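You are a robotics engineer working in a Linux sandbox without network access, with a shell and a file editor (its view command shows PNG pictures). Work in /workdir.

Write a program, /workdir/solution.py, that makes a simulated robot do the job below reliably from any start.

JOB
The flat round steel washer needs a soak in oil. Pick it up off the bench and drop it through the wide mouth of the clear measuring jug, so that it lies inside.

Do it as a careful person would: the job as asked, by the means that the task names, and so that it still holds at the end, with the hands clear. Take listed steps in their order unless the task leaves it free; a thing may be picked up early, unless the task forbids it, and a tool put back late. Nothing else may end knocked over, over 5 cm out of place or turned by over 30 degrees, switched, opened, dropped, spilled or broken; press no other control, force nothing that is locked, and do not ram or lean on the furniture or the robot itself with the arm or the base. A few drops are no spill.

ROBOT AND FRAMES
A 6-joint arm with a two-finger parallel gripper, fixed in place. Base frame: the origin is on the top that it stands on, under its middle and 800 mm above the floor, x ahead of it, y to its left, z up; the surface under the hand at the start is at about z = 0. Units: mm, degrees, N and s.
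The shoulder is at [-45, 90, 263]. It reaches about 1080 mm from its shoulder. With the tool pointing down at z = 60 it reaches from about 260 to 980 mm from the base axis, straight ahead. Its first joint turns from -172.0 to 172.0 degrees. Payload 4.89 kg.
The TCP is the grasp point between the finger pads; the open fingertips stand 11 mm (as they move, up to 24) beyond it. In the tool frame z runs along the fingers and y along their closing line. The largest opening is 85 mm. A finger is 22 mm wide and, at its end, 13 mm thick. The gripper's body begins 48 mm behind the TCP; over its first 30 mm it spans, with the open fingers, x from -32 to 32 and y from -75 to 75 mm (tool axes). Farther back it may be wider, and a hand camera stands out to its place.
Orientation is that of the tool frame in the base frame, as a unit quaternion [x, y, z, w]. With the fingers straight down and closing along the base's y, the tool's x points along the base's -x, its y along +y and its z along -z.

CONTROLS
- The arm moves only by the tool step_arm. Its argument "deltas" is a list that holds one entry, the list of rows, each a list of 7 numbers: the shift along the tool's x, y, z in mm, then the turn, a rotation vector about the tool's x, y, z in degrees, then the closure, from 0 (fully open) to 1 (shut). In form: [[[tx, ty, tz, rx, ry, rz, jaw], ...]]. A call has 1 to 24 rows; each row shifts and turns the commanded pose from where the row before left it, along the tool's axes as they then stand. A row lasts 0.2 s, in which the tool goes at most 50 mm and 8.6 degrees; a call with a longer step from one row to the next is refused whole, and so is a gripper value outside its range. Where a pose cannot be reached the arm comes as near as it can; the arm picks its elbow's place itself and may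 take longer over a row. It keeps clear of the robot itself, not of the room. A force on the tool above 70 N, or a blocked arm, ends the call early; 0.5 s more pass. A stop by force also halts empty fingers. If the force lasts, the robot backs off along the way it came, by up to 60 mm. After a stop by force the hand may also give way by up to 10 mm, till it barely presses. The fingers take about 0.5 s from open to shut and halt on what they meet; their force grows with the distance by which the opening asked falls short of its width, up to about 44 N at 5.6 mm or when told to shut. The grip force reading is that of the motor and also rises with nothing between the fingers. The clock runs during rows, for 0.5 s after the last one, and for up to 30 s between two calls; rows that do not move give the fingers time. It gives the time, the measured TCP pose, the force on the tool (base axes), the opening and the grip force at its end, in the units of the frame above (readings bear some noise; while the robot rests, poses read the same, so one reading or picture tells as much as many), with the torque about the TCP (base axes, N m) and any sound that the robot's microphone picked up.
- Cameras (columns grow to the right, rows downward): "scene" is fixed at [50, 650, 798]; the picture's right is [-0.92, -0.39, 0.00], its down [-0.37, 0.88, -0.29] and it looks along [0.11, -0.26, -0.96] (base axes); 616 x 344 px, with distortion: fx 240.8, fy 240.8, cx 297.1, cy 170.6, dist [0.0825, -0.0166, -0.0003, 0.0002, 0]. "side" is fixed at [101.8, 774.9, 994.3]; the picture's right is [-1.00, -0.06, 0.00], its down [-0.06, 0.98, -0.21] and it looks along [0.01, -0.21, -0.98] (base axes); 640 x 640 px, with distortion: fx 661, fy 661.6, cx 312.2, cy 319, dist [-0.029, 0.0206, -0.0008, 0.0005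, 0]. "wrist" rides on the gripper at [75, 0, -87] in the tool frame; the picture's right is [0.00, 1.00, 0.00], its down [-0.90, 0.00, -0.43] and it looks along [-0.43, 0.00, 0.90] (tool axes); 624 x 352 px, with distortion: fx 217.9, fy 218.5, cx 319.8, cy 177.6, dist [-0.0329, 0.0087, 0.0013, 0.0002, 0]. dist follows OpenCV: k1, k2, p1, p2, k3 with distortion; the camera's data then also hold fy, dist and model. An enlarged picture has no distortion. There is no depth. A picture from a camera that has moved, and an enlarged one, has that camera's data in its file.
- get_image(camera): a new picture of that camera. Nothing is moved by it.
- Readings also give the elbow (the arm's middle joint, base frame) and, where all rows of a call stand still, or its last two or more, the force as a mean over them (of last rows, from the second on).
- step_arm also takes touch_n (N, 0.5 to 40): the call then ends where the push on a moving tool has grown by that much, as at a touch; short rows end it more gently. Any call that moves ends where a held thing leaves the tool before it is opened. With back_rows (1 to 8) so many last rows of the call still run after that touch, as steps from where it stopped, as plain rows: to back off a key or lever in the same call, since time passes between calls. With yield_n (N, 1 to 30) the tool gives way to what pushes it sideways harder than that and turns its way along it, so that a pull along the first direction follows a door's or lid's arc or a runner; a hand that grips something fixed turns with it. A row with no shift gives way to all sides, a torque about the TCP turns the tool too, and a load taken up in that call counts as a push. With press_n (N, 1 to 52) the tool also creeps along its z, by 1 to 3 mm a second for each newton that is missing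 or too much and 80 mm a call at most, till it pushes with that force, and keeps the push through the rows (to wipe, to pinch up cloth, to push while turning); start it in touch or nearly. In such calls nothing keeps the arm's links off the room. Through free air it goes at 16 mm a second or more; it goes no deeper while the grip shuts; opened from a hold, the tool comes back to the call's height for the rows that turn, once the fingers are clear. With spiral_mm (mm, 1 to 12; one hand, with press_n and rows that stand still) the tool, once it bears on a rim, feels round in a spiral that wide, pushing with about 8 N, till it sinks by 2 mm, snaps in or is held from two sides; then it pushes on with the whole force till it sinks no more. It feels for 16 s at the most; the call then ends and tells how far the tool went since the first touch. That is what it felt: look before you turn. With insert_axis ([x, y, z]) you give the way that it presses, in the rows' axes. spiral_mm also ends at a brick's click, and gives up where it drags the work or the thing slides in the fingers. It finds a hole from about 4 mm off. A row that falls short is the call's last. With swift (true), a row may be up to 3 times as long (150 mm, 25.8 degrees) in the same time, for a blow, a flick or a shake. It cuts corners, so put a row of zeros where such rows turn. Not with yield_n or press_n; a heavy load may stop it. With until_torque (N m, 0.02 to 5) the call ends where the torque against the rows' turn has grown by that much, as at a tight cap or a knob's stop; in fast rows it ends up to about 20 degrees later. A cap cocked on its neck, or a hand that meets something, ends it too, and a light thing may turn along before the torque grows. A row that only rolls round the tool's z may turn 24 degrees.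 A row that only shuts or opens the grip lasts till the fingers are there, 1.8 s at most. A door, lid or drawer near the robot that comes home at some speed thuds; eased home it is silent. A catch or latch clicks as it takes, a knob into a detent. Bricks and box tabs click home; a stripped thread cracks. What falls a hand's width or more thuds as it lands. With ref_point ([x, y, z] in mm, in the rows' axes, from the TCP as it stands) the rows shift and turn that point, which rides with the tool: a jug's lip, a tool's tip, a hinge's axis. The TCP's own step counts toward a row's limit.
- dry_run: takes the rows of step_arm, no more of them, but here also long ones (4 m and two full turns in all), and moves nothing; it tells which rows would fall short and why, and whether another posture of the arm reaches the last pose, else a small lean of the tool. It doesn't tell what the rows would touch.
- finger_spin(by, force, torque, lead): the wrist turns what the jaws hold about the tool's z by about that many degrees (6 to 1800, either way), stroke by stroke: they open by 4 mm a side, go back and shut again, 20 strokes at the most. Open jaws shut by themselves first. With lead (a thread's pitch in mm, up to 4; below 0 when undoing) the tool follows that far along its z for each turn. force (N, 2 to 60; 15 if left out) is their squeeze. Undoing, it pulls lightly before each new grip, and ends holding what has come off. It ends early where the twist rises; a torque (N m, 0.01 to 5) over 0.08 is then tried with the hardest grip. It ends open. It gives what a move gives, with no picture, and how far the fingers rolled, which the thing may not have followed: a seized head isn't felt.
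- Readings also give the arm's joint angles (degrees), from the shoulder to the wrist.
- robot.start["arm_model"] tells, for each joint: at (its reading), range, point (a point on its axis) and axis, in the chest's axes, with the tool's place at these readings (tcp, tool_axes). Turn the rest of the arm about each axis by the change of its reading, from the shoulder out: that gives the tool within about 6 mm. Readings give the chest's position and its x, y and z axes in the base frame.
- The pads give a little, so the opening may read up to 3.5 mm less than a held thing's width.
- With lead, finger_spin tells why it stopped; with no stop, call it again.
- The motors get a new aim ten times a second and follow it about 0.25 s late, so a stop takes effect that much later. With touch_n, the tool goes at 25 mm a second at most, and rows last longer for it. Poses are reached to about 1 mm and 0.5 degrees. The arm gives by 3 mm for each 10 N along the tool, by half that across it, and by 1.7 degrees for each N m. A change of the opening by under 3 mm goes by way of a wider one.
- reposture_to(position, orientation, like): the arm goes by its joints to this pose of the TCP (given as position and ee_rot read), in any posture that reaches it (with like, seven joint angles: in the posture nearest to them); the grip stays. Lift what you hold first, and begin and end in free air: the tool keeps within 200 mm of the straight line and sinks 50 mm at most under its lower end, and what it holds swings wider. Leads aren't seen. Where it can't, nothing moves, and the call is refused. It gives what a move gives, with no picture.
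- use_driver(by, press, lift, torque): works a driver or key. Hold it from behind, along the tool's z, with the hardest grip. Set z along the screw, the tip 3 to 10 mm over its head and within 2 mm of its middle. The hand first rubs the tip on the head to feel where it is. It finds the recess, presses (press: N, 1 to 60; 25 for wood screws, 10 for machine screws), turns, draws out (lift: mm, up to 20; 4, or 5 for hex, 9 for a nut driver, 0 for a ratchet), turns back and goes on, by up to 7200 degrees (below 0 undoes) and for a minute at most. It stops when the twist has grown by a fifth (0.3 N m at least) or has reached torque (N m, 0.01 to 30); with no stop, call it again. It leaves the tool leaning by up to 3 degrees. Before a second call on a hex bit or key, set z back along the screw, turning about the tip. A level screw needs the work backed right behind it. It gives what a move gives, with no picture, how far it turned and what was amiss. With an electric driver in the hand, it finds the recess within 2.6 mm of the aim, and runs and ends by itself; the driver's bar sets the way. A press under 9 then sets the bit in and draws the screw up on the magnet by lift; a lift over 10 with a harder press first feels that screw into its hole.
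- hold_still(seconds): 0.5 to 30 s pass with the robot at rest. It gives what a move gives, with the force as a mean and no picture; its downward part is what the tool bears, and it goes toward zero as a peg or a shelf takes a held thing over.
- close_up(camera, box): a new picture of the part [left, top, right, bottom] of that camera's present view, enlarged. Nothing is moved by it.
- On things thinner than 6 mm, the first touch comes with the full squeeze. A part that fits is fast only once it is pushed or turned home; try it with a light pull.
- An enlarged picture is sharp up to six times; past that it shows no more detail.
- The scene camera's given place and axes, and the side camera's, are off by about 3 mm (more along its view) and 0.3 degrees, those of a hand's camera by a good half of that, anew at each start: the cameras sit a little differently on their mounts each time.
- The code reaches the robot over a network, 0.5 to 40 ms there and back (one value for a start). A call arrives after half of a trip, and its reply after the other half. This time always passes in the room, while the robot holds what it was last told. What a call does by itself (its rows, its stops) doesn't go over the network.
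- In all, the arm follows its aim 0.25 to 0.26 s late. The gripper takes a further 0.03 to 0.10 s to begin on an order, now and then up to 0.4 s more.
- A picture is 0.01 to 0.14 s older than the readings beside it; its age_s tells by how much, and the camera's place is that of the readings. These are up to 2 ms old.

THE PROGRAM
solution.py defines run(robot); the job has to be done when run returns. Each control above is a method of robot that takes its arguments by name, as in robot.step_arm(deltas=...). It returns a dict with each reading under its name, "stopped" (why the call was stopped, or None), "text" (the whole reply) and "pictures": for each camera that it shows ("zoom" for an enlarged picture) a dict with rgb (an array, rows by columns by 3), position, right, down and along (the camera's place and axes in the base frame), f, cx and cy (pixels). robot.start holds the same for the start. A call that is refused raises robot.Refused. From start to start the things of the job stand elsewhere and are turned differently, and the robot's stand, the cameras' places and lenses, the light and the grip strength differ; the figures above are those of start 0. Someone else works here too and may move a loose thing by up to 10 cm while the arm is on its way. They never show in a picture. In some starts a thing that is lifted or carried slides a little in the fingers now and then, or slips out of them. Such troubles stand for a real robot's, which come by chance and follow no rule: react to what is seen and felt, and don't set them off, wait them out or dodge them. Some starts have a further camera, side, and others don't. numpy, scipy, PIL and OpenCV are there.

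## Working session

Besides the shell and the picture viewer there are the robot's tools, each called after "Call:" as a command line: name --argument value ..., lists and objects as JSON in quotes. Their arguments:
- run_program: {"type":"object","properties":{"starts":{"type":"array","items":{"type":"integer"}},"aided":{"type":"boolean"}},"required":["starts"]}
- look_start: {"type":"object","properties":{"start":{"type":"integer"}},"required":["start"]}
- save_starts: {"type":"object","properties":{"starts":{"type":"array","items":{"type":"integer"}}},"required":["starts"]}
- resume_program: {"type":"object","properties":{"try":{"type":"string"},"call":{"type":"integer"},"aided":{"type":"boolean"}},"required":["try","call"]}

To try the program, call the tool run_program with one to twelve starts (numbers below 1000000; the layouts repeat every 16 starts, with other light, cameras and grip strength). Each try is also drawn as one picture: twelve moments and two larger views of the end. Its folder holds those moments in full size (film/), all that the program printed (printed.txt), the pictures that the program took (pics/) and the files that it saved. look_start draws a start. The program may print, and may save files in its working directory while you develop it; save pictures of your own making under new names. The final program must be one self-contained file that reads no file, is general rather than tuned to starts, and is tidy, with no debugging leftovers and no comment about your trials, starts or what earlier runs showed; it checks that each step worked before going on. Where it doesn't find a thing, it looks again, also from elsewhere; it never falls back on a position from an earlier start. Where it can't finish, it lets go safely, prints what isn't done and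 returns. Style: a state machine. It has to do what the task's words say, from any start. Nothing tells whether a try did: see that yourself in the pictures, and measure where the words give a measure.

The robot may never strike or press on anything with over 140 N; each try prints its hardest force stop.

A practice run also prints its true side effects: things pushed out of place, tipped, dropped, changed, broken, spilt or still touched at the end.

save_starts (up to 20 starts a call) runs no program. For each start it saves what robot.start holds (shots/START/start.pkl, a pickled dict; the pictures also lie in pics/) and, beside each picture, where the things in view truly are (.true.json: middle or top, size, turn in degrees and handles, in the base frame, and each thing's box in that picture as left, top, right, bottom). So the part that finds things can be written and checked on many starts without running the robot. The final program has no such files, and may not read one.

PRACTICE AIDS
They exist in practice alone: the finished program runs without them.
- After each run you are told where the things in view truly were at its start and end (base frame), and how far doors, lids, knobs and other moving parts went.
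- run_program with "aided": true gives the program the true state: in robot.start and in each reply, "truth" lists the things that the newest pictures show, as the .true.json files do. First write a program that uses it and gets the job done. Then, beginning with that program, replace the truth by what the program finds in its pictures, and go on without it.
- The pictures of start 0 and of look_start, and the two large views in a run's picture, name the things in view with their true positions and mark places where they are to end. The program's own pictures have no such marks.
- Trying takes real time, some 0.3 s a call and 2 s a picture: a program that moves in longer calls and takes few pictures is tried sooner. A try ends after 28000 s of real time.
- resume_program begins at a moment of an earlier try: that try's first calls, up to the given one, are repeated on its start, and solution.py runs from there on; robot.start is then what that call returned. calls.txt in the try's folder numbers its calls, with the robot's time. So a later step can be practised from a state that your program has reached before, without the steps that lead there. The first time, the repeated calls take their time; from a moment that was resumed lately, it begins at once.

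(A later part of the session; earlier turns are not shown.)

```bash
cd /workdir && sed -n 420,790p solution.py
```

```text
        self.send([[0, 0, 0, 0, 0, 0, opening] for opening in openings])

    def settle(self):
        """Sinks until the fingertips just touch what lies under them."""
        self.move(shifted(self.pose, [0, 0, -18]), step=1.5, touch_n=3.0)

    def pinch(self):
        """Takes the washer, with the fingertips on the bench; True if it is
        held. The tips reach farther as they close, so they narrow clear of
        the bench and settle on it again. Then they squeeze no harder than is
        needed, or they would ride up over the thin rim."""
        ridden_up = self.pose[2] + 2.0
        self.move(shifted(self.pose, [0, 0, 1.2]))
        self.set_opening(SNUG)
        self.settle()
        for squeeze in SQUEEZES:
            if self.pose[2] > ridden_up:
                break
            self.set_opening(SNUG, squeeze)
            if squeeze < SQUEEZES[0] and self.reading["grip_force"] > FIRM_N:
                break
        return self.holding and self.pose[2] < ridden_up

    def rise(self):
        """Draws the hand back until it is clear of all that stands nearby."""
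        if self.pose[2] < OVER_RIM_Z - 5:
            self.move(drawn_back(self.pose, OVER_RIM_Z), step=20.0)

    def travel(self, pose, opening=WIDE):
        """Takes the empty hand to a pose: up, across and down."""
        self.rise()
        self.opening = opening
        here = self.pose
        if abs(pose[2] - here[2]) > 10:
            lower = pose if pose[2] < here[2] else here
            self.move(above(lower, max(pose[2], here[2]), lower[3]))
        way = np.linspace(self.pose, pose, 8)[1:-1]
        return self.move(*map(within_reach, way), pose)


# --------------------------------------------------------------------- job

class Job:
    """The state machine: each state is a method that returns the next."""

    def __init__(self, robot):
        self.robot = robot
        self.arm = Arm(robot)
        self.bench = Bench()
        self.cameras = sorted(robot.start["pictures"], reverse=True)
        self.home = bearing(robot.start["position"])
        self.jug = self.handle = self.washer = self.route = self.grip = None
        self.edge = None    # the bearing of a standing washer's rim
        self.blocked = []   # grips that met something at the washer's place
        self.leeway = 18.0  # how far off the jug may look from the side
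        self.tries = self.misses = self.topples = self.slides = 0
        self.problem = None

    def run(self):
        state = self.search
        while state:
            try:
                state = state()
            except self.robot.Refused as refusal:
                state = None if self.problem else self.fail(f"refused: {refusal}")
        if self.problem:
            print(f"Not done: the washer is not known to be in the jug ({self.problem}).")
        else:
            print("Done: the washer lies in the jug.")

    def fail(self, problem):
        self.problem = problem
        return self.finish

    def picture(self, camera="wrist"):
        return self.robot.get_image(camera=camera)["pictures"][camera]

    def spot(self, mark, picture, centre, span, camera="wrist"):
        """The place of a mark in a fresh picture, borne out by a close-up."""
        rows, columns = picture["rgb"].shape[:2]
        rough, fine = mark.hidden
        for _, place in find_marks(picture, mark, centre, span, mark.grain, rough)[:3]:
            u, v, depth = project(picture, at_height(place, mark.z))
            size = (mark.radius + 3 * mark.margin) * picture["f"] / depth
            half = min(max(size / rows, 1 / 10), 1 / 2) * np.array([columns, rows])
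            middle = np.clip([u, v], half, [columns, rows] - half)
            box = [int(edge) for edge in (*(middle - half), *(middle + half))]
            zoom = self.robot.close_up(camera=camera, box=box)["pictures"]["zoom"]
            hits = find_marks(zoom, mark, place, mark.radius, mark.grain / 3, fine)
            if hits and hits[0][0] > mark.sure:
                return hits[0][1]
        return None

    def map_bench(self, picture):
        self.bench.add(picture, [(OIL, self.jug), (WASHER, self.washer)])

    def search(self):
        """Looks with every camera, from one outlook after another, for
        whichever of the two things is missing."""
        outlooks = [None]
        for angle in (0, 30, 60, -30, -60):
            upright = above(600 * heading(self.home + angle), SWEEP_Z)
            leaning = np.array([*upright[:4], *(-20 * heading(upright[3]))])
            outlooks += [upright, leaning]
        for outlook in outlooks:
            if outlook is not None:
                self.arm.travel(outlook)
            for camera in self.cameras:
                picture = self.picture(camera)
                centre = 300 * heading(self.home)
                if self.jug is None:
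                    self.jug = self.spot(OIL, picture, centre, 850, camera)
                if self.washer is None:
                    self.washer = self.spot(WASHER, picture, centre, 850, camera)
                if self.jug is not None and self.washer is not None:
                    return self.view_jug
        return self.fail("jug not found" if self.jug is None else "washer not found")

    def view_jug(self):
        """Measures the jug from above, and sees the bench on the way to it."""
        self.tries += 1
        if self.tries > MAX_TRIES:
            return self.fail("too many tries")
        self.arm.travel(above(self.jug, LOOK_Z))
        picture, expected = self.picture(), self.jug
        self.jug = self.spot(OIL, picture, expected, 150)
        if self.jug is None:
            return self.search
        if length(self.jug - expected) > 35:
            return self.view_jug
        self.handle = find_handle(picture, self.jug)
        self.map_bench(picture)
        if length(self.washer - self.jug) > 220:
            self.arm.travel(above((self.washer + self.jug) / 2, LOOK_Z))
            self.map_bench(self.picture())
        return self.view_washer

    def view_washer(self):
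        """Looks down where the washer should be; from other sides and at a
        slant too, as something may hide it. The job is done if it lies in
        the jug."""
        pictures = []
        for twist, lean in UPRIGHT_LOOKS + SLANTED_LOOKS:
            yaw = bearing(self.washer) + twist
            if lean:
                grip = grip_pose(self.washer, yaw, lean, 0.0)
                self.arm.travel(within_reach(drawn_back(grip, LOOK_Z)))
            else:
                self.arm.travel(above(self.washer, LOOK_Z, yaw))
            picture = self.picture()
            mark = TUCKED_WASHER if lean else WASHER
            washer = self.spot(mark, picture, self.washer, 250)
            if washer is not None:
                break
            self.map_bench(picture)
            pictures.append(picture)
            if len(pictures) == len(UPRIGHT_LOOKS):
                glint, self.edge = find_glint(pictures, self.bench, self.washer, 250)
                if glint is not None:
                    self.washer = glint
                    return self.topple
        else:
            self.washer = None
            return self.search
        moved = length(washer - self.washer)
        self.washer = washer
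        jug = self.spot(OIL, picture, self.jug, 130)
        if jug is not None and length(washer - jug) < FOOT_R - WASHER.hole:
            return self.finish
        if jug is not None and length(jug - self.jug) > self.leeway:
            self.jug, self.leeway = jug, 2 * self.leeway
            return self.view_jug
        self.map_bench(picture)
        if moved > 15:
            self.blocked = []
        if moved > 50:
            self.arm.travel(above(washer, LOOK_Z))
            self.map_bench(self.picture())
        return self.plan

    def topple(self):
        """Lays flat a washer that stands on its rim: the open fingers come
        down round it, and one of them brushes it over towards open bench."""
        if self.topples == len(BRUSH_TWISTS):
            self.washer = None
            return self.search
        out = bearing(self.washer)
        yaw = out + (self.edge - out + 90) % 180 - 90 + BRUSH_TWISTS[self.topples]
        self.topples += 1
        self.route, self.blocked = self.washer[None], []
        start = above(self.washer, TIP + WASHER.radius, yaw)
        ends = [shifted(start, at_height(BRUSH_LENGTH * heading(yaw + side), 0.0))
                for side in (-90, 90)]
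        costs = [self.grip_cost(pose, 0.0) for pose in ends]
        if self.grip_cost(start, 0.0) + min(costs) == np.inf:
            return self.topple
        self.arm.travel(drawn_back(start, OVER_RIM_Z), ROOMY)
        if self.arm.feel(start):
            self.arm.feel(ends[np.argmin(costs)], step=3.0)
        return self.view_washer

    def plan(self):
        """Chooses the route, and the plainest grip that has room; after one
        that met something, a grip of the next kind."""
        self.tries += 1
        if self.tries > MAX_TRIES:
            return self.fail("too many tries")
        self.route = self.bench.route(self.washer, self.jug, self.handle)
        yaws = bearing(self.washer) + np.arange(-150, 151, 10)
        aim = AIMS[self.misses % len(AIMS)]
        first = len(self.blocked) % len(GRIP_KINDS)
        for lean, offsets in GRIP_KINDS[first:] + GRIP_KINDS[:first]:
            grips = [grip_pose(self.washer, yaw, lean, aim + offset)
                     for yaw in yaws for offset in offsets]
            costs = [self.grip_cost(grip, lean) for grip in grips]
            if min(costs) < np.inf:
                self.grip = grips[np.argmin(costs)]
                return self.reach
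        return self.fail("no room for the hand at the washer")

    def grip_cost(self, grip, lean):
        """How cramped a grip is; endless if the jug or the arm's reach rules
        it out, or if it has met something before."""
        route = first_part(self.route, PULL_LENGTH) if lean else self.route
        way = [drawn_back(grip, z) for z in (60, 120)]
        way += [shifted(grip, at_height(spot - self.washer, 0.0)) for spot in route]
        gap = min(jug_gap(pose, self.jug, self.handle) for pose in way)
        wrist_sinks = grip[4:] @ heading(bearing(grip)) < -SLIGHT - 1
        if (gap < (-10 if lean == STEEP else 6)
                or any(overreach(pose) for pose in way)
                or abs(grip[3] - bearing(route[-1] if lean else self.jug)) > 150
                or wrist_sinks and grip[4:] @ (self.jug - self.washer) > 0
                or any(length(grip[:2] - other[:2]) < 4
                       and length(grip[3:] - other[3:]) < 12 for other in self.blocked)):
            return np.inf
        balls = hand_balls(grip)
        room = self.bench.room(balls) - HAND[:, 3]
        weight = np.interp(balls[:, 2], [60, 110, RIM_Z + 20], [1.0, 0.15, 0.0])
        twist = abs(grip[3] - bearing(self.washer)) / 180
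        cost = weight @ shortfall(room, 20) ** 2 + 6 * shortfall(gap, 45) ** 2 + twist
        if lean == STEEP:
            cost -= 5 * grip[4:] @ self.bench.open_side(self.washer)
        return cost

    def reach(self):
        """Lowers the open fingers round the washer until they feel the bench."""
        arm = self.arm
        arm.travel(drawn_back(self.grip, OVER_RIM_Z), READY)
        if arm.feel(drawn_back(self.grip, 60)):
            washer = self.spot(WASHER, self.picture(), self.washer, 120)
            if washer is not None:
                shift, self.washer = washer - self.washer, washer
                if length(shift) > 10:
                    self.blocked = []
                    return self.view_washer
                self.grip = shifted(self.grip, at_height(shift, 0.0))
            if arm.feel(shifted(self.grip, [0, 0, 8])):
                arm.settle()
        if arm.pose[2] < self.grip[2] + 5:
            return self.grasp
        if np.isclose(length(self.grip[4:]), STEEP) and self.slides < MAX_SLIDES:
            return self.slide_in
        self.blocked.append(self.grip)
        return self.view_washer

    def slide_in(self):
        """Brings the leaning fingers in along the bench, under what overhangs
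        the washer. A loose thing may give way by the little that they need."""
        arm, hover = self.arm, shifted(self.grip, [0, 0, 4])
        back = at_height(-SLIDE_LENGTH * heading(hover[3]), 0.0)
        self.slides += 1
        if (arm.feel(shifted(arm.pose, back), shifted(hover, back))
                and arm.move(hover, step=3.0, touch_n=NUDGE_N)):
            arm.settle()
            return self.grasp
        self.blocked.append(self.grip)
        return self.view_washer

    def grasp(self):
        """Pinches the washer's rim, and feels whether it is held."""
        if not self.arm.pinch():
            self.misses += 1
            return self.recover
        return self.pull if self.grip[4:].any() else self.carry

    def pull(self):
        """Slides a hemmed-in washer to where an upright hand can take it."""
        start = self.arm.pose
        route = first_part(self.route, PULL_LENGTH)
        self.arm.move(shifted(start, [0, 0, 4]))
        self.arm.feel(*(shifted(start, at_height(spot - route[0], 4)) for spot in route))
        if self.arm.holding:
            self.washer = self.washer + self.arm.pose[:2] - start[:2]
            self.blocked = []
        else:
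            self.misses += 1
        self.arm.set_opening(READY)
        return self.view_washer

    def carry(self):
        """Takes the washer to the jug's side, low if the way is free, so that
        it stays near if it slips, and raises it there."""
        arm, yaw = self.arm, self.grip[3]
        room = self.bench.room(at_height(self.route, LOW_CARRY_Z - TIP))
        free = room.min() > min(room[0], 40) - 8
        route = self.route
        for z in (LOW_CARRY_Z, HIGH_CARRY_Z) if free else (HIGH_CARRY_Z,):
            arm.move(above(arm.pose, z, yaw), step=8.0)
            if not arm.holding:
                return self.recover
            route = route[np.argmin(length(route - arm.pose[:2])):]
            if arm.feel(*(above(spot, z, yaw) for spot in route)):
                break
            if not arm.holding:
                return self.recover
        arm.move(above(arm.pose, OVER_RIM_Z, yaw), step=10.0)
        return self.drop if arm.holding else self.recover

    def drop(self):
        """Crosses to the jug's mouth, checks that it is there, and lets the
        washer go just inside."""
        arm, yaw = self.arm, self.grip[3]
        beside = arm.pose
        for _ in range(3):
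            arm.feel(above(self.jug, OVER_RIM_Z, yaw))
            if not arm.holding:
                return self.recover
            jug = self.spot(OIL, self.picture(), self.jug, 130)
            if jug is None:
                break
            self.jug = jug
            if length(arm.pose[:2] - jug) < 15:
                arm.feel(above(jug, RELEASE_Z, yaw))
                arm.set_opening(LOOSE)
                self.washer = jug
                return self.view_washer
        arm.feel(beside)
        self.put_down()
        self.washer, self.jug = arm.pose[:2], None
        return self.search

    def recover(self):
        """The fingers are empty: the washer should be about under them."""
        self.arm.set_opening(READY)
        if length(self.arm.pose[:2] - self.grip[:2]) > 15:
            self.washer, self.blocked = self.arm.pose[:2], []
        return self.view_washer

    def put_down(self):
        """Sets a held washer down gently, and draws the open hand back."""
        if self.arm.holding:
            pose = self.arm.pose
            self.arm.feel(shifted(pose, [0, 0, TIP + 2 - pose[2]]))
        self.arm.set_opening(READY)
        self.arm.rise()

    def finish(self):
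        """Leaves the hand empty and clear of everything."""
        if self.arm.opening in SQUEEZES:
            self.put_down()
        pose = self.arm.pose
        self.arm.travel(above(pose, max(pose[2], LOOK_Z + 40), pose[3]))


def run(robot):
    Job(robot).run()
```

```bash
cd /workdir && cat devlog.py; ls runs/071_start187 runs/071_start187/film runs/071_start187/pics; cat runs/070_start171/calls.txt | tail -30
```

```text
# ---- development log (not part of the final program)
def _instrument():
    import pickle, time
    log = open('log.txt', 'w')
    def say(*a): print(*a, file=log, flush=True)
    r = lambda v: None if v is None else np.round(np.asarray(v, float), 1).tolist()
    def wrap(name):
        f = getattr(Job, name)
        def g(self):
            nxt = f(self); a = self.arm.reading
            say(f"{name}->{getattr(nxt,'__name__',None)} t{a['time_s']:.0f} pose{r(self.arm.pose)} w{a['grip_width']} f{a['grip_force']} washer{r(self.washer)} jug{r(self.jug)}", a.get('heard') or '')
            if name == 'plan':
                say('   grip', r(self.grip), 'end', r(self.route[-1]), 'n', len(self.route))
                pickle.dump((self.bench.views, self.route, self.grip, self.washer, self.jug), open(f'plan{self.tries}.pkl', 'wb'))
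            return nxt
        g.__name__ = name
        setattr(Job, name, g)
    for n in [n for n in 'search view_jug view_washer plan reach grasp pull carry drop recover topple slide_in finish'.split() if hasattr(Job, n)]: wrap(n)
    init = Arm.__init__
    def i2(self, robot):
        init(self, robot); step = robot.step_arm
        class R:
            def __getattr__(s, k): return getattr(robot, k)
            def step_arm(s, **k):
                a = step(**k)
                if a['stopped'] or 'out of reach' in a['text']: say('   stop', r(a['position']), r(a['contact_force']), str(a['stopped'] or 'x: out of reach')[:32], a.get('heard') or '')
                return a
        self.robot = R(); say('    cams', list(robot.start['pictures']))
    Arm.__init__ = i2
    fm = find_marks
    def f2(picture, mark, centre, span, cell, hidden):
        h = fm(picture, mark, centre, span, cell, hidden)
        say('   ', mark.shade, span, [(round(float(s), 2), r(p)) for s, p in h[:3]])
        return h
    globals()['find_marks'] = f2
_instrument()
runs/071_start187:
calls.txt
film
film.png
pics
printed.txt
solution.py

runs/071_start187/film:
00_0s.png
01_9s.png
02_15s.png
03_25s.png
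04_30s.png
05_37s.png
06_37s.png
07_44s.png
08_49s.png
09_58s.png
10_64s.png
11_66s.png

runs/071_start187/pics:
000_scene.json
000_scene.png
000_side.json
000_side.png
000_wrist.json
000_wrist.png
001_wrist.json
001_wrist.png
002_zoom.json
002_zoom.png
003_zoom.json
003_zoom.png
004_zoom.json
004_zoom.png
005_zoom.json
005_zoom.png
006_side.json
006_side.png
007_zoom.json
007_zoom.png
011_wrist.json
011_wrist.png
012_zoom.json
012_zoom.png
014_wrist.json
014_wrist.png
017_wrist.json
017_wrist.png
018_zoom.json
018_zoom.png
019_zoom.json
019_zoom.png
025_wrist.json
025_wrist.png
026_zoom.json
026_zoom.png
050_wrist.json
050_wrist.png
051_zoom.json
051_zoom.png
052_zoom.json
052_zoom.png
42 57.5 s get_image
43 57.7 s close_up
44 58.1 s close_up
45 59.2 s step_arm
46 60.4 s step_arm
47 65.7 s step_arm
48 66.7 s step_arm
49 66.7 s get_image
50 66.8 s close_up
51 68.9 s step_arm
52 71.0 s step_arm
53 71.8 s step_arm
54 72.7 s step_arm
55 73.8 s step_arm
56 75.2 s step_arm
57 76.9 s step_arm
58 78.5 s step_arm
59 80.0 s step_arm
60 83.2 s step_arm
61 88.5 s step_arm
62 90.0 s step_arm
63 91.0 s hold_still
64 92.0 s step_arm
65 93.1 s step_arm
66 93.9 s step_arm
67 93.9 s get_image
68 94.1 s close_up
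69 94.5 s close_up
70 95.6 s step_arm
71 96.4 s step_arm
```

```bash
cd /workdir && cat > solution.py <<'EOF'
def run(robot):
    s = robot.start
    for k in ("time_s", "position", "contact_force", "grip_width", "grip_force", "stopped", "heard"):
        print(k, s.get(k))
EOF
```

```text
(no output)
```

Call:
resume_program --try "071_start187" --call 36

```text
start 187: the program ran to its end; ended at 56 s after 0 calls; force stops 0; side effects: none; picture: runs/072_start187/film.png
truly, at the start (base frame, mm): washer middle [104.0, 520.0, 1.0], turned 120.0 degrees; measuring jug middle [213.0, 784.0, 73.0], turned -57.0 degrees; lid thumb screw middle [315.0, 485.0, 69.0], turned -94.0 degrees; red nest clamp middle [310.0, 121.0, 222.0], turned to 95.0 degrees (shut -2.0, open 95.0); lid thumb screw middle [204.0, 493.0, 69.0], turned -94.0 degrees; module lid middle [265.0, 570.0, 70.0], turned -94.0 degrees; lid thumb screw middle [327.0, 647.0, 69.0], turned -94.0 degrees; ink pad middle [510.0, 485.0, 8.0], turned -90.0 degrees; electronic module middle [253.0, 571.0, 30.0], turned -94.0 degrees; bench scale tare button middle [472.0, 238.0, 19.0], slid to -0.0 (shut 0.0, open 2.0); lid thumb screw middle [215.0, 655.0, 69.0], turned -94.0 degrees; bench scale middle [560.0, 300.0, 9.0], turned -90.0 degrees
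truly, at the end (base frame, mm): washer middle [86.0, 569.0, 1.0], turned 123.0 degrees; measuring jug middle [213.0, 784.0, 73.0], turned -57.0 degrees; lid thumb screw middle [215.0, 655.0, 69.0], turned -94.0 degrees; lid thumb screw middle [327.0, 647.0, 69.0], turned -94.0 degrees; module lid middle [265.0, 570.0, 70.0], turned -94.0 degrees; electronic module middle [253.0, 571.0, 30.0], turned -94.0 degrees; lid thumb screw middle [204.0, 493.0, 69.0], turned -94.0 degrees; lid thumb screw middle [315.0, 485.0, 69.0], turned -94.0 degrees; bolt middle [40.0, 490.0, 9.0], turned -90.0 degrees; lid thumb screw middle [466.0, 896.0, 69.0], turned -66.0 degrees; lid thumb screw middle [532.0, 748.0, 69.0], turned -66.0 degrees; left bench drawer middle [70.0, 550.0, -125.0], slid to 0.0 (shut 0.0, open 360.0); module lid middle [550.0, 845.0, 70.0], turned -66.0 degrees; electronic module middle [539.0, 840.0, 30.0], turned -66.0 degrees; ink pad middle [510.0, 485.0, 8.0], turned -90.0 degrees; lid thumb screw middle [568.0, 942.0, 69.0], turned -66.0 degrees
truly, parts that move: red nest clamp turns from -2 (shut) to 95 (open) degrees: 95 at the start, 95 to 95 on the way, 95 at the end; bench scale tare button slides from 0 (shut) to 2 (open) mm: -0 at the start, -0 to -0 on the way, -0 at the end; left bench drawer slides from 0 (shut) to 360 (open) mm: 0 at the start, 0 to 0 on the way, 0 at the end
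time_s 56.0
position [190.2, 730.2, 187.5]
contact_force [-0.6, 0.2, -0.7]
grip_width 22.0
grip_force 0.2
stopped None
heard None
```

Call:
resume_program --try "070_start171" --call 62

```text
start 171: the program ran to its end; ended at 95 s after 0 calls; force stops 0; side effects: none; picture: runs/073_start171/film.png
truly, at the start (base frame, mm): washer middle [104.0, 520.0, 1.0], turned 120.0 degrees; measuring jug middle [213.0, 784.0, 73.0], turned -57.0 degrees; red nest clamp middle [310.0, 121.0, 222.0], turned to 95.0 degrees (shut -2.0, open 95.0); lid thumb screw middle [315.0, 485.0, 69.0], turned -94.0 degrees; bench scale tare button middle [472.0, 238.0, 19.0], slid to -0.0 (shut 0.0, open 2.0); bench scale middle [560.0, 300.0, 9.0], turned -90.0 degrees; lid thumb screw middle [204.0, 493.0, 69.0], turned -94.0 degrees; ink pad middle [510.0, 485.0, 8.0], turned -90.0 degrees; module lid middle [265.0, 570.0, 70.0], turned -94.0 degrees
truly, at the end (base frame, mm): washer middle [103.0, 517.0, 1.0], turned 122.0 degrees; measuring jug middle [213.0, 784.0, 73.0], turned -57.0 degrees; lid thumb screw middle [215.0, 655.0, 69.0], turned -94.0 degrees; lid thumb screw middle [327.0, 647.0, 69.0], turned -94.0 degrees; module lid middle [265.0, 570.0, 70.0], turned -94.0 degrees; electronic module middle [253.0, 571.0, 30.0], turned -94.0 degrees; lid thumb screw middle [466.0, 896.0, 69.0], turned -66.0 degrees; lid thumb screw middle [204.0, 493.0, 69.0], turned -94.0 degrees; lid thumb screw middle [315.0, 485.0, 69.0], turned -94.0 degrees; lid thumb screw middle [532.0, 748.0, 69.0], turned -66.0 degrees; module lid middle [550.0, 845.0, 70.0], turned -66.0 degrees; electronic module middle [539.0, 840.0, 30.0], turned -66.0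 degrees; bolt middle [40.0, 490.0, 9.0], turned -90.0 degrees; lid thumb screw middle [568.0, 942.0, 69.0], turned -66.0 degrees; left bench drawer middle [70.0, 550.0, -125.0], slid to 0.0 (shut 0.0, open 360.0); lid thumb screw middle [634.0, 794.0, 69.0], turned -66.0 degrees
truly, parts that move: red nest clamp turns from -2 (shut) to 95 (open) degrees: 95 at the start, 95 to 95 on the way, 95 at the end; bench scale tare button slides from 0 (shut) to 2 (open) mm: -0 at the start, -0 to -0 on the way, -0 at the end; left bench drawer slides from 0 (shut) to 360 (open) mm: 0 at the start, 0 to 0 on the way, 0 at the end
time_s 94.9
position [203.5, 797.7, 185.3]
contact_force [0.0, -0.4, 0.3]
grip_width 22.2
grip_force 0.1
stopped None
heard None
```

```bash
cd /workdir && cp main.py solution.py && md5sum solution.py
```

```text
7776d5153d34895dc88809bc79d2dd4d  solution.py
```

```bash
cd /workdir && cat main.py devlog.py > solution.py
```

```text
(no output)
```

Call:
run_program --starts '[171,187,203,219,235,251]'

```text
start 171: the program ran to its end; ended at 71 s after 50 calls; force stops 0; side effects: none; picture: runs/074_start171/film.png
truly, at the start (base frame, mm): washer middle [104.0, 520.0, 1.0], turned 120.0 degrees; measuring jug middle [213.0, 784.0, 73.0], turned -57.0 degrees; red nest clamp middle [310.0, 121.0, 222.0], turned to 95.0 degrees (shut -2.0, open 95.0); lid thumb screw middle [315.0, 485.0, 69.0], turned -94.0 degrees; bench scale tare button middle [472.0, 238.0, 19.0], slid to -0.0 (shut 0.0, open 2.0); bench scale middle [560.0, 300.0, 9.0], turned -90.0 degrees; lid thumb screw middle [204.0, 493.0, 69.0], turned -94.0 degrees; ink pad middle [510.0, 485.0, 8.0], turned -90.0 degrees; module lid middle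 [265.0, 570.0, 70.0], turned -94.0 degrees
truly, at the end (base frame, mm): washer middle [206.0, 797.0, 5.0], turned 130.0 degrees; measuring jug middle [213.0, 784.0, 73.0], turned -57.0 degrees; lid thumb screw middle [215.0, 655.0, 69.0], turned -94.0 degrees; lid thumb screw middle [327.0, 647.0, 69.0], turned -94.0 degrees; module lid middle [265.0, 570.0, 70.0], turned -94.0 degrees; lid thumb screw middle [466.0, 896.0, 69.0], turned -66.0 degrees; electronic module middle [253.0, 571.0, 30.0], turned -94.0 degrees; lid thumb screw middle [204.0, 493.0, 69.0], turned -94.0 degrees; lid thumb screw middle [532.0, 748.0, 69.0], turned -66.0 degrees; lid thumb screw middle [315.0, 485.0, 69.0], turned -94.0 degrees; module lid middle [550.0, 845.0, 70.0], turned -66.0 degrees; electronic module middle [539.0, 840.0, 30.0], turned -66.0 degrees; lid thumb screw middle [568.0, 942.0, 69.0], turned -66.0 degrees
truly, parts that move: red nest clamp turns from -2 (shut) to 95 (open) degrees: 95 at the start, 95 to 95 on the way, 95 at the end; bench scale tare button slides from 0 (shut) to 2 (open) mm: -0 at the start, -0 to -0 on the way, -0 at the end; left bench drawer slides from 0 (shut) to 360 (open) mm: 0 at the start, 0 to 0 on the way, 0 at the end
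Done: the washer lies in the jug.

start 187: the program ran to its end; ended at 96 s after 70 calls; force stops 0; side effects: none; picture: runs/074_start187/film.png
truly, at the start (base frame, mm): washer middle [104.0, 520.0, 1.0], turned 120.0 degrees; measuring jug middle [213.0, 784.0, 73.0], turned -57.0 degrees; lid thumb screw middle [315.0, 485.0, 69.0], turned -94.0 degrees; red nest clamp middle [310.0, 121.0, 222.0], turned to 95.0 degrees (shut -2.0, open 95.0); lid thumb screw middle [204.0, 493.0, 69.0], turned -94.0 degrees; module lid middle [265.0, 570.0, 70.0], turned -94.0 degrees; lid thumb screw middle [327.0, 647.0, 69.0], turned -94.0 degrees; ink pad middle [510.0, 485.0, 8.0], turned -90.0 degrees; electronic module middle [253.0, 571.0, 30.0], turned -94.0 degrees; bench scale tare button middle [472.0, 238.0, 19.0], slid to -0.0 (shut 0.0, open 2.0); lid thumb screw middle [215.0, 655.0, 69.0], turned -94.0 degrees; bench scale middle [560.0, 300.0, 9.0], turned -90.0 degrees
truly, at the end (base frame, mm): washer middle [204.0, 796.0, 5.0], turned 121.0 degrees; measuring jug middle [213.0, 784.0, 73.0], turned -57.0 degrees; lid thumb screw middle [215.0, 655.0, 69.0], turned -94.0 degrees; lid thumb screw middle [327.0, 647.0, 69.0], turned -94.0 degrees; module lid middle [265.0, 570.0, 70.0], turned -94.0 degrees; lid thumb screw middle [466.0, 896.0, 69.0], turned -66.0 degrees; electronic module middle [253.0, 571.0, 30.0], turned -94.0 degrees; lid thumb screw middle [204.0, 493.0, 69.0], turned -94.0 degrees; lid thumb screw middle [532.0, 748.0, 69.0], turned -66.0 degrees; lid thumb screw middle [315.0, 485.0, 69.0], turned -94.0 degrees; module lid middle [550.0, 845.0, 70.0], turned -66.0 degrees; electronic module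 middle [539.0, 840.0, 30.0], turned -66.0 degrees; lid thumb screw middle [568.0, 942.0, 69.0], turned -66.0 degrees
truly, parts that move: red nest clamp turns from -2 (shut) to 95 (open) degrees: 95 at the start, 95 to 95 on the way, 95 at the end; bench scale tare button slides from 0 (shut) to 2 (open) mm: -0 at the start, -0 to -0 on the way, -0 at the end; left bench drawer slides from 0 (shut) to 360 (open) mm: 0 at the start, 0 to 0 on the way, 0 at the end
Done: the washer lies in the jug.

start 203: the program ran to its end; ended at 68 s after 47 calls; force stops 0; side effects: none; picture: runs/074_start203/film.png
truly, at the start (base frame, mm): washer middle [104.0, 520.0, 1.0], turned 120.0 degrees; measuring jug middle [213.0, 784.0, 73.0], turned -57.0 degrees; bolt middle [40.0, 490.0, 9.0], turned -90.0 degrees; lid thumb screw middle [204.0, 493.0, 69.0], turned -94.0 degrees
truly, at the end (base frame, mm): washer middle [210.0, 796.0, 5.0], turned 121.0 degrees; measuring jug middle [213.0, 784.0, 73.0], turned -57.0 degrees; lid thumb screw middle [215.0, 655.0, 69.0], turned -94.0 degrees; lid thumb screw middle [327.0, 647.0, 69.0], turned -94.0 degrees; module lid middle [265.0, 570.0, 70.0], turned -94.0 degrees; lid thumb screw middle [466.0, 896.0, 69.0], turned -66.0 degrees; electronic module middle [253.0, 571.0, 30.0], turned -94.0 degrees; lid thumb screw middle [204.0, 493.0, 69.0], turned -94.0 degrees; lid thumb screw middle [532.0, 748.0, 69.0], turned -66.0 degrees; lid thumb screw middle [315.0, 485.0, 69.0], turned -94.0 degrees; module lid middle [550.0, 845.0, 70.0], turned -66.0 degrees; electronic module middle [539.0, 840.0, 30.0], turned -66.0 degrees; lid thumb screw middle [568.0, 942.0, 69.0], turned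 -66.0 degrees
truly, parts that move: left bench drawer slides from 0 (shut) to 360 (open) mm: 0 at the start, 0 to 0 on the way, 0 at the end; contact pins slides from 0 (shut) to 2 (open) mm: -0 at the start, -0 to -0 on the way, -0 at the end
Done: the washer lies in the jug.

start 219: the program ran to its end; ended at 69 s after 49 calls; force stops 0; side effects: none; picture: runs/074_start219/film.png
truly, at the start (base frame, mm): washer middle [104.0, 520.0, 1.0], turned 120.0 degrees; measuring jug middle [213.0, 784.0, 73.0], turned -57.0 degrees; lid thumb screw middle [315.0, 485.0, 69.0], turned -94.0 degrees; lid thumb screw middle [204.0, 493.0, 69.0], turned -94.0 degrees; module lid middle [265.0, 570.0, 70.0], turned -94.0 degrees; lid thumb screw middle [327.0, 647.0, 69.0], turned -94.0 degrees; red nest clamp middle [310.0, 121.0, 222.0], turned to 95.0 degrees (shut -2.0, open 95.0); lid thumb screw middle [215.0, 655.0, 69.0], turned -94.0 degrees; electronic module middle [253.0, 571.0, 30.0], turned -94.0 degrees; ink pad middle [510.0, 485.0, 8.0], turned -90.0 degrees; bench scale tare button middle [472.0, 238.0, 19.0], slid to -0.0 (shut 0.0, open 2.0)
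truly, at the end (base frame, mm): washer middle [207.0, 793.0, 5.0], turned 136.0 degrees; measuring jug middle [213.0, 784.0, 73.0], turned -57.0 degrees; lid thumb screw middle [215.0, 655.0, 69.0], turned -94.0 degrees; lid thumb screw middle [327.0, 647.0, 69.0], turned -94.0 degrees; module lid middle [265.0, 570.0, 70.0], turned -94.0 degrees; lid thumb screw middle [466.0, 896.0, 69.0], turned -66.0 degrees; electronic module middle [253.0, 571.0, 30.0], turned -94.0 degrees; lid thumb screw middle [204.0, 493.0, 69.0], turned -94.0 degrees; lid thumb screw middle [532.0, 748.0, 69.0], turned -66.0 degrees; lid thumb screw middle [315.0, 485.0, 69.0], turned -94.0 degrees; module lid middle [550.0, 845.0, 70.0], turned -66.0 degrees; electronic module middle [539.0, 840.0, 30.0], turned -66.0 degrees; lid thumb screw middle [568.0, 942.0, 69.0], turned -66.0 degrees
truly, parts that move: red nest clamp turns from -2 (shut) to 95 (open) degrees: 95 at the start, 95 to 95 on the way, 95 at the end; bench scale tare button slides from 0 (shut) to 2 (open) mm: -0 at the start, -0 to -0 on the way, -0 at the end; left bench drawer slides from 0 (shut) to 360 (open) mm: 0 at the start, 0 to 0 on the way, 0 at the end
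Done: the washer lies in the jug.

start 235: the program ran to its end; ended at 66 s after 47 calls; force stops 0; side effects: none; picture: runs/074_start235/film.png
truly, at the start (base frame, mm): washer middle [104.0, 520.0, 1.0], turned 120.0 degrees; measuring jug middle [213.0, 784.0, 73.0], turned -57.0 degrees; lid thumb screw middle [315.0, 485.0, 69.0], turned -94.0 degrees; module lid middle [265.0, 570.0, 70.0], turned -94.0 degrees; lid thumb screw middle [204.0, 493.0, 69.0], turned -94.0 degrees; lid thumb screw middle [327.0, 647.0, 69.0], turned -94.0 degrees; lid thumb screw middle [215.0, 655.0, 69.0], turned -94.0 degrees; electronic module middle [253.0, 571.0, 30.0], turned -94.0 degrees; ink pad middle [510.0, 485.0, 8.0], turned -90.0 degrees; red nest clamp middle [310.0, 121.0, 222.0], turned to 95.0 degrees (shut -2.0, open 95.0); bolt middle [40.0, 490.0, 9.0], turned -90.0 degrees
truly, at the end (base frame, mm): washer middle [207.0, 796.0, 5.0], turned 123.0 degrees; measuring jug middle [213.0, 784.0, 73.0], turned -57.0 degrees; lid thumb screw middle [215.0, 655.0, 69.0], turned -94.0 degrees; lid thumb screw middle [327.0, 647.0, 69.0], turned -94.0 degrees; module lid middle [265.0, 570.0, 70.0], turned -94.0 degrees; lid thumb screw middle [466.0, 896.0, 69.0], turned -66.0 degrees; electronic module middle [253.0, 571.0, 30.0], turned -94.0 degrees; lid thumb screw middle [204.0, 493.0, 69.0], turned -94.0 degrees; lid thumb screw middle [532.0, 748.0, 69.0], turned -66.0 degrees; lid thumb screw middle [315.0, 485.0, 69.0], turned -94.0 degrees; module lid middle [550.0, 845.0, 70.0], turned -66.0 degrees; electronic module middle [539.0, 840.0, 30.0], turned -66.0 degrees
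truly, parts that move: red nest clamp turns from -2 (shut) to 95 (open) degrees: 95 at the start, 95 to 95 on the way, 95 at the end; left bench drawer slides from 0 (shut) to 360 (open) mm: 0 at the start, 0 to 0 on the way, 0 at the end
Done: the washer lies in the jug.

start 251: the program ran to its end; ended at 65 s after 45 calls; force stops 0; side effects: none; picture: runs/074_start251/film.png
truly, at the start (base frame, mm): washer middle [104.0, 520.0, 1.0], turned 120.0 degrees; measuring jug middle [213.0, 784.0, 73.0], turned -57.0 degrees; bolt middle [40.0, 490.0, 9.0], turned -90.0 degrees
truly, at the end (base frame, mm): washer middle [208.0, 795.0, 5.0], turned 134.0 degrees; measuring jug middle [213.0, 784.0, 73.0], turned -57.0 degrees; lid thumb screw middle [215.0, 655.0, 69.0], turned -94.0 degrees; lid thumb screw middle [327.0, 647.0, 69.0], turned -94.0 degrees; module lid middle [265.0, 570.0, 70.0], turned -94.0 degrees; lid thumb screw middle [466.0, 896.0, 69.0], turned -66.0 degrees; electronic module middle [253.0, 571.0, 30.0], turned -94.0 degrees; lid thumb screw middle [204.0, 493.0, 69.0], turned -94.0 degrees; lid thumb screw middle [532.0, 748.0, 69.0], turned -66.0 degrees; lid thumb screw middle [315.0, 485.0, 69.0], turned -94.0 degrees; module lid middle [550.0, 845.0, 70.0], turned -66.0 degrees; electronic module middle [539.0, 840.0, 30.0], turned -66.0 degrees; lid thumb screw middle [568.0, 942.0, 69.0], turned -66.0 degrees
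truly, parts that move: left bench drawer slides from 0 (shut) to 360 (open) mm: 0 at the start, 0 to 0 on the way, 0 at the end; contact pins slides from 0 (shut) to 2 (open) mm: -0 at the start, -0 to -0 on the way, -0 at the end
Done: the washer lies in the jug.
```

```bash
cd /workdir && cp main.py solution.py && for d in runs/074_*; do echo "== $d"; grep -E "stop|^(grasp|carry|drop|recover|finish)" $d/log.txt | cut -c1-190; done
```

```text
== runs/074_start171
   stop [104.1, 522.7, 23.0] [0.0, 1.1, 0.5] stopped in row 9: the force on t 
   stop [103.8, 522.2, 24.0] [-0.3, -0.1, 0.6] stopped in row 3: the force on t 
grasp->carry t36 pose[103.7, 522.2, 24.2, -1.3, 0.1, -0.0] w24.0 f9.0 washer[102.6, 521.9] jug[204.4, 797.9] 
carry->drop t52 pose[61.8, 751.1, 187.2, -0.8, 0.1, -0.0] w24.0 f9.0 washer[102.6, 521.9] jug[204.4, 797.9] 
drop->view_washer t63 pose[205.4, 797.2, 140.6, -1.3, 0.1, -0.1] w32.2 f0.1 washer[205.4, 797.5] jug[205.4, 797.5] thud
finish->None t71 pose[206.7, 798.4, 300.0, 75.6, -0.1, 0.2] w85.1 f0.2 washer[204.4, 799.5] jug[205.4, 797.5] 
== runs/074_start187
   stop [106.8, 520.0, 23.0] [0.1, 0.9, -0.1] stopped in row 8: the force on t 
   stop [106.7, 520.1, 23.8] [0.4, 1.1, 0.1] stopped in row 3: the force on t 
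grasp->carry t35 pose[106.7, 520.1, 24.0, -1.6, -0.2, 0.1] w24.0 f5.4 washer[105.3, 520.2] jug[208.8, 794.7] 
   stop [105.8, 518.7, 58.1] [-0.5, 0.1, -0.4] stopped in row 5: the held thing 
carry->recover t38 pose[105.9, 518.7, 58.1, -1.6, 0.2, 0.2] w21.7 f0.2 washer[105.3, 520.2] jug[208.8, 794.7] 
recover->view_washer t39 pose[105.9, 518.7, 58.0, -1.6, 0.2, 0.2] w35.5 f0.1 washer[105.3, 520.2] jug[208.8, 794.7] 
   stop [104.9, 519.3, 23.0] [0.1, 0.4, 0.2] stopped in row 8: the force on t 
   stop [105.0, 519.5, 23.9] [-0.2, 0.2, 0.8] stopped in row 3: the force on t 
grasp->carry t64 pose[105.0, 519.5, 24.1, -1.4, 0.1, -0.2] w23.9 f4.9 washer[103.8, 520.2] jug[208.8, 794.7] 
carry->drop t78 pose[78.2, 730.8, 185.8, -1.3, -0.2, 0.0] w23.9 f4.9 washer[103.8, 520.2] jug[208.8, 794.7] 
drop->view_washer t89 pose[205.9, 795.7, 140.6, -1.8, 0.2, 0.3] w31.6 f0.0 washer[207.2, 795.7] jug[207.2, 795.7] thud
finish->None t96 pose[209.7, 794.8, 300.9, 75.5, 0.1, -0.5] w85.4 f0.0 washer[206.7, 796.7] jug[207.2, 795.7] 
== runs/074_start203
   stop [103.7, 520.4, 22.9] [0.2, -0.1, -0.2] stopped in row 9: the force on t 
   stop [103.4, 520.6, 24.0] [0.5, -0.9, 0.0] stopped in row 2: the force on t 
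grasp->carry t34 pose[103.3, 520.6, 24.2, -0.9, -0.2, 0.0] w23.8 f5.0 washer[102.0, 521.2] jug[204.0, 798.3] 
carry->drop t51 pose[63.6, 752.1, 186.3, -1.4, 0.0, 0.3] w23.8 f5.5 washer[102.0, 521.2] jug[204.0, 798.3] 
drop->view_washer t61 pose[208.7, 796.1, 140.5, -0.6, -0.3, -0.3] w31.6 f0.1 washer[207.6, 796.7] jug[207.6, 796.7] thud
finish->None t68 pose[207.7, 797.4, 300.7, 75.0, -0.0, -0.2] w85.1 f0.1 washer[208.6, 798.7] jug[207.6, 796.7] 
== runs/074_start219
   stop [104.9, 518.1, 22.8] [0.0, 0.0, 1.0] stopped in row 9: the force on t 
   stop [105.2, 518.2, 23.7] [-0.3, 0.2, -0.2] stopped in row 2: the force on t 
grasp->carry t36 pose[105.2, 518.1, 23.9, -1.0, 0.0, 0.0] w24.0 f4.7 washer[103.5, 518.4] jug[206.1, 796.9] 
carry->drop t51 pose[74.8, 740.2, 186.6, -1.1, -0.0, -0.1] w24.0 f4.3 washer[103.5, 518.4] jug[206.1, 796.9] 
drop->view_washer t62 pose[207.7, 793.3, 140.6, -1.6, 0.1, -0.0] w32.4 f0.2 washer[207.1, 793.9] jug[207.1, 793.9] thud
finish->None t69 pose[208.0, 795.3, 299.3, 75.5, 0.4, 0.2] w85.0 f0.0 washer[207.1, 794.9] jug[207.1, 793.9] 
== runs/074_start235
   stop [102.3, 520.6, 23.0] [0.1, 0.0, 1.1] stopped in row 8: the force on t 
   stop [102.4, 520.6, 23.9] [-0.1, -0.7, 0.0] stopped in row 2: the force on t 
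grasp->carry t32 pose[102.5, 519.7, 24.1, -11.0, -0.3, -0.2] w23.2 f6.2 washer[101.4, 520.4] jug[203.5, 794.6] 
carry->drop t48 pose[62.3, 750.2, 184.9, -11.0, -0.2, 0.3] w23.2 f6.1 washer[101.4, 520.4] jug[203.5, 794.6] 
drop->view_washer t58 pose[206.4, 796.3, 139.2, -11.0, 0.0, 0.1] w32.2 f0.1 washer[205.9, 795.6] jug[205.9, 795.6] thud
finish->None t66 pose[204.6, 797.2, 300.0, 75.3, 0.2, -0.0] w85.2 f0.1 washer[205.4, 796.1] jug[205.9, 795.6] 
== runs/074_start251
   stop [106.1, 517.6, 23.1] [-0.8, 0.2, 1.0] stopped in row 8: the force on t 
   stop [107.6, 518.8, 23.9] [-0.3, 0.1, 0.0] stopped in row 2: the force on t 
grasp->carry t31 pose[107.1, 518.5, 24.1, -1.4, 0.0, 0.0] w24.1 f8.3 washer[104.2, 518.2] jug[205.9, 797.2] 
carry->drop t47 pose[64.3, 750.8, 185.5, -1.4, -0.0, -0.1] w23.6 f6.5 washer[104.2, 518.2] jug[205.9, 797.2] 
drop->view_washer t58 pose[210.5, 795.2, 141.6, -1.1, 0.0, 0.0] w31.8 f0.1 washer[209.5, 794.2] jug[209.5, 794.2] thud
finish->None t65 pose[209.2, 794.8, 300.0, 75.0, -0.5, 0.3] w85.1 f0.0 washer[209.0, 797.7] jug[209.5, 794.2] 
```

```bash
cd /workdir && cp main.py solution.py && md5sum solution.py && ls runs | grep -E "start(20[4-9]|21[0-5])$"; echo "(none above = unused)"
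```

```text
7776d5153d34895dc88809bc79d2dd4d  solution.py
(none above = unused)
```

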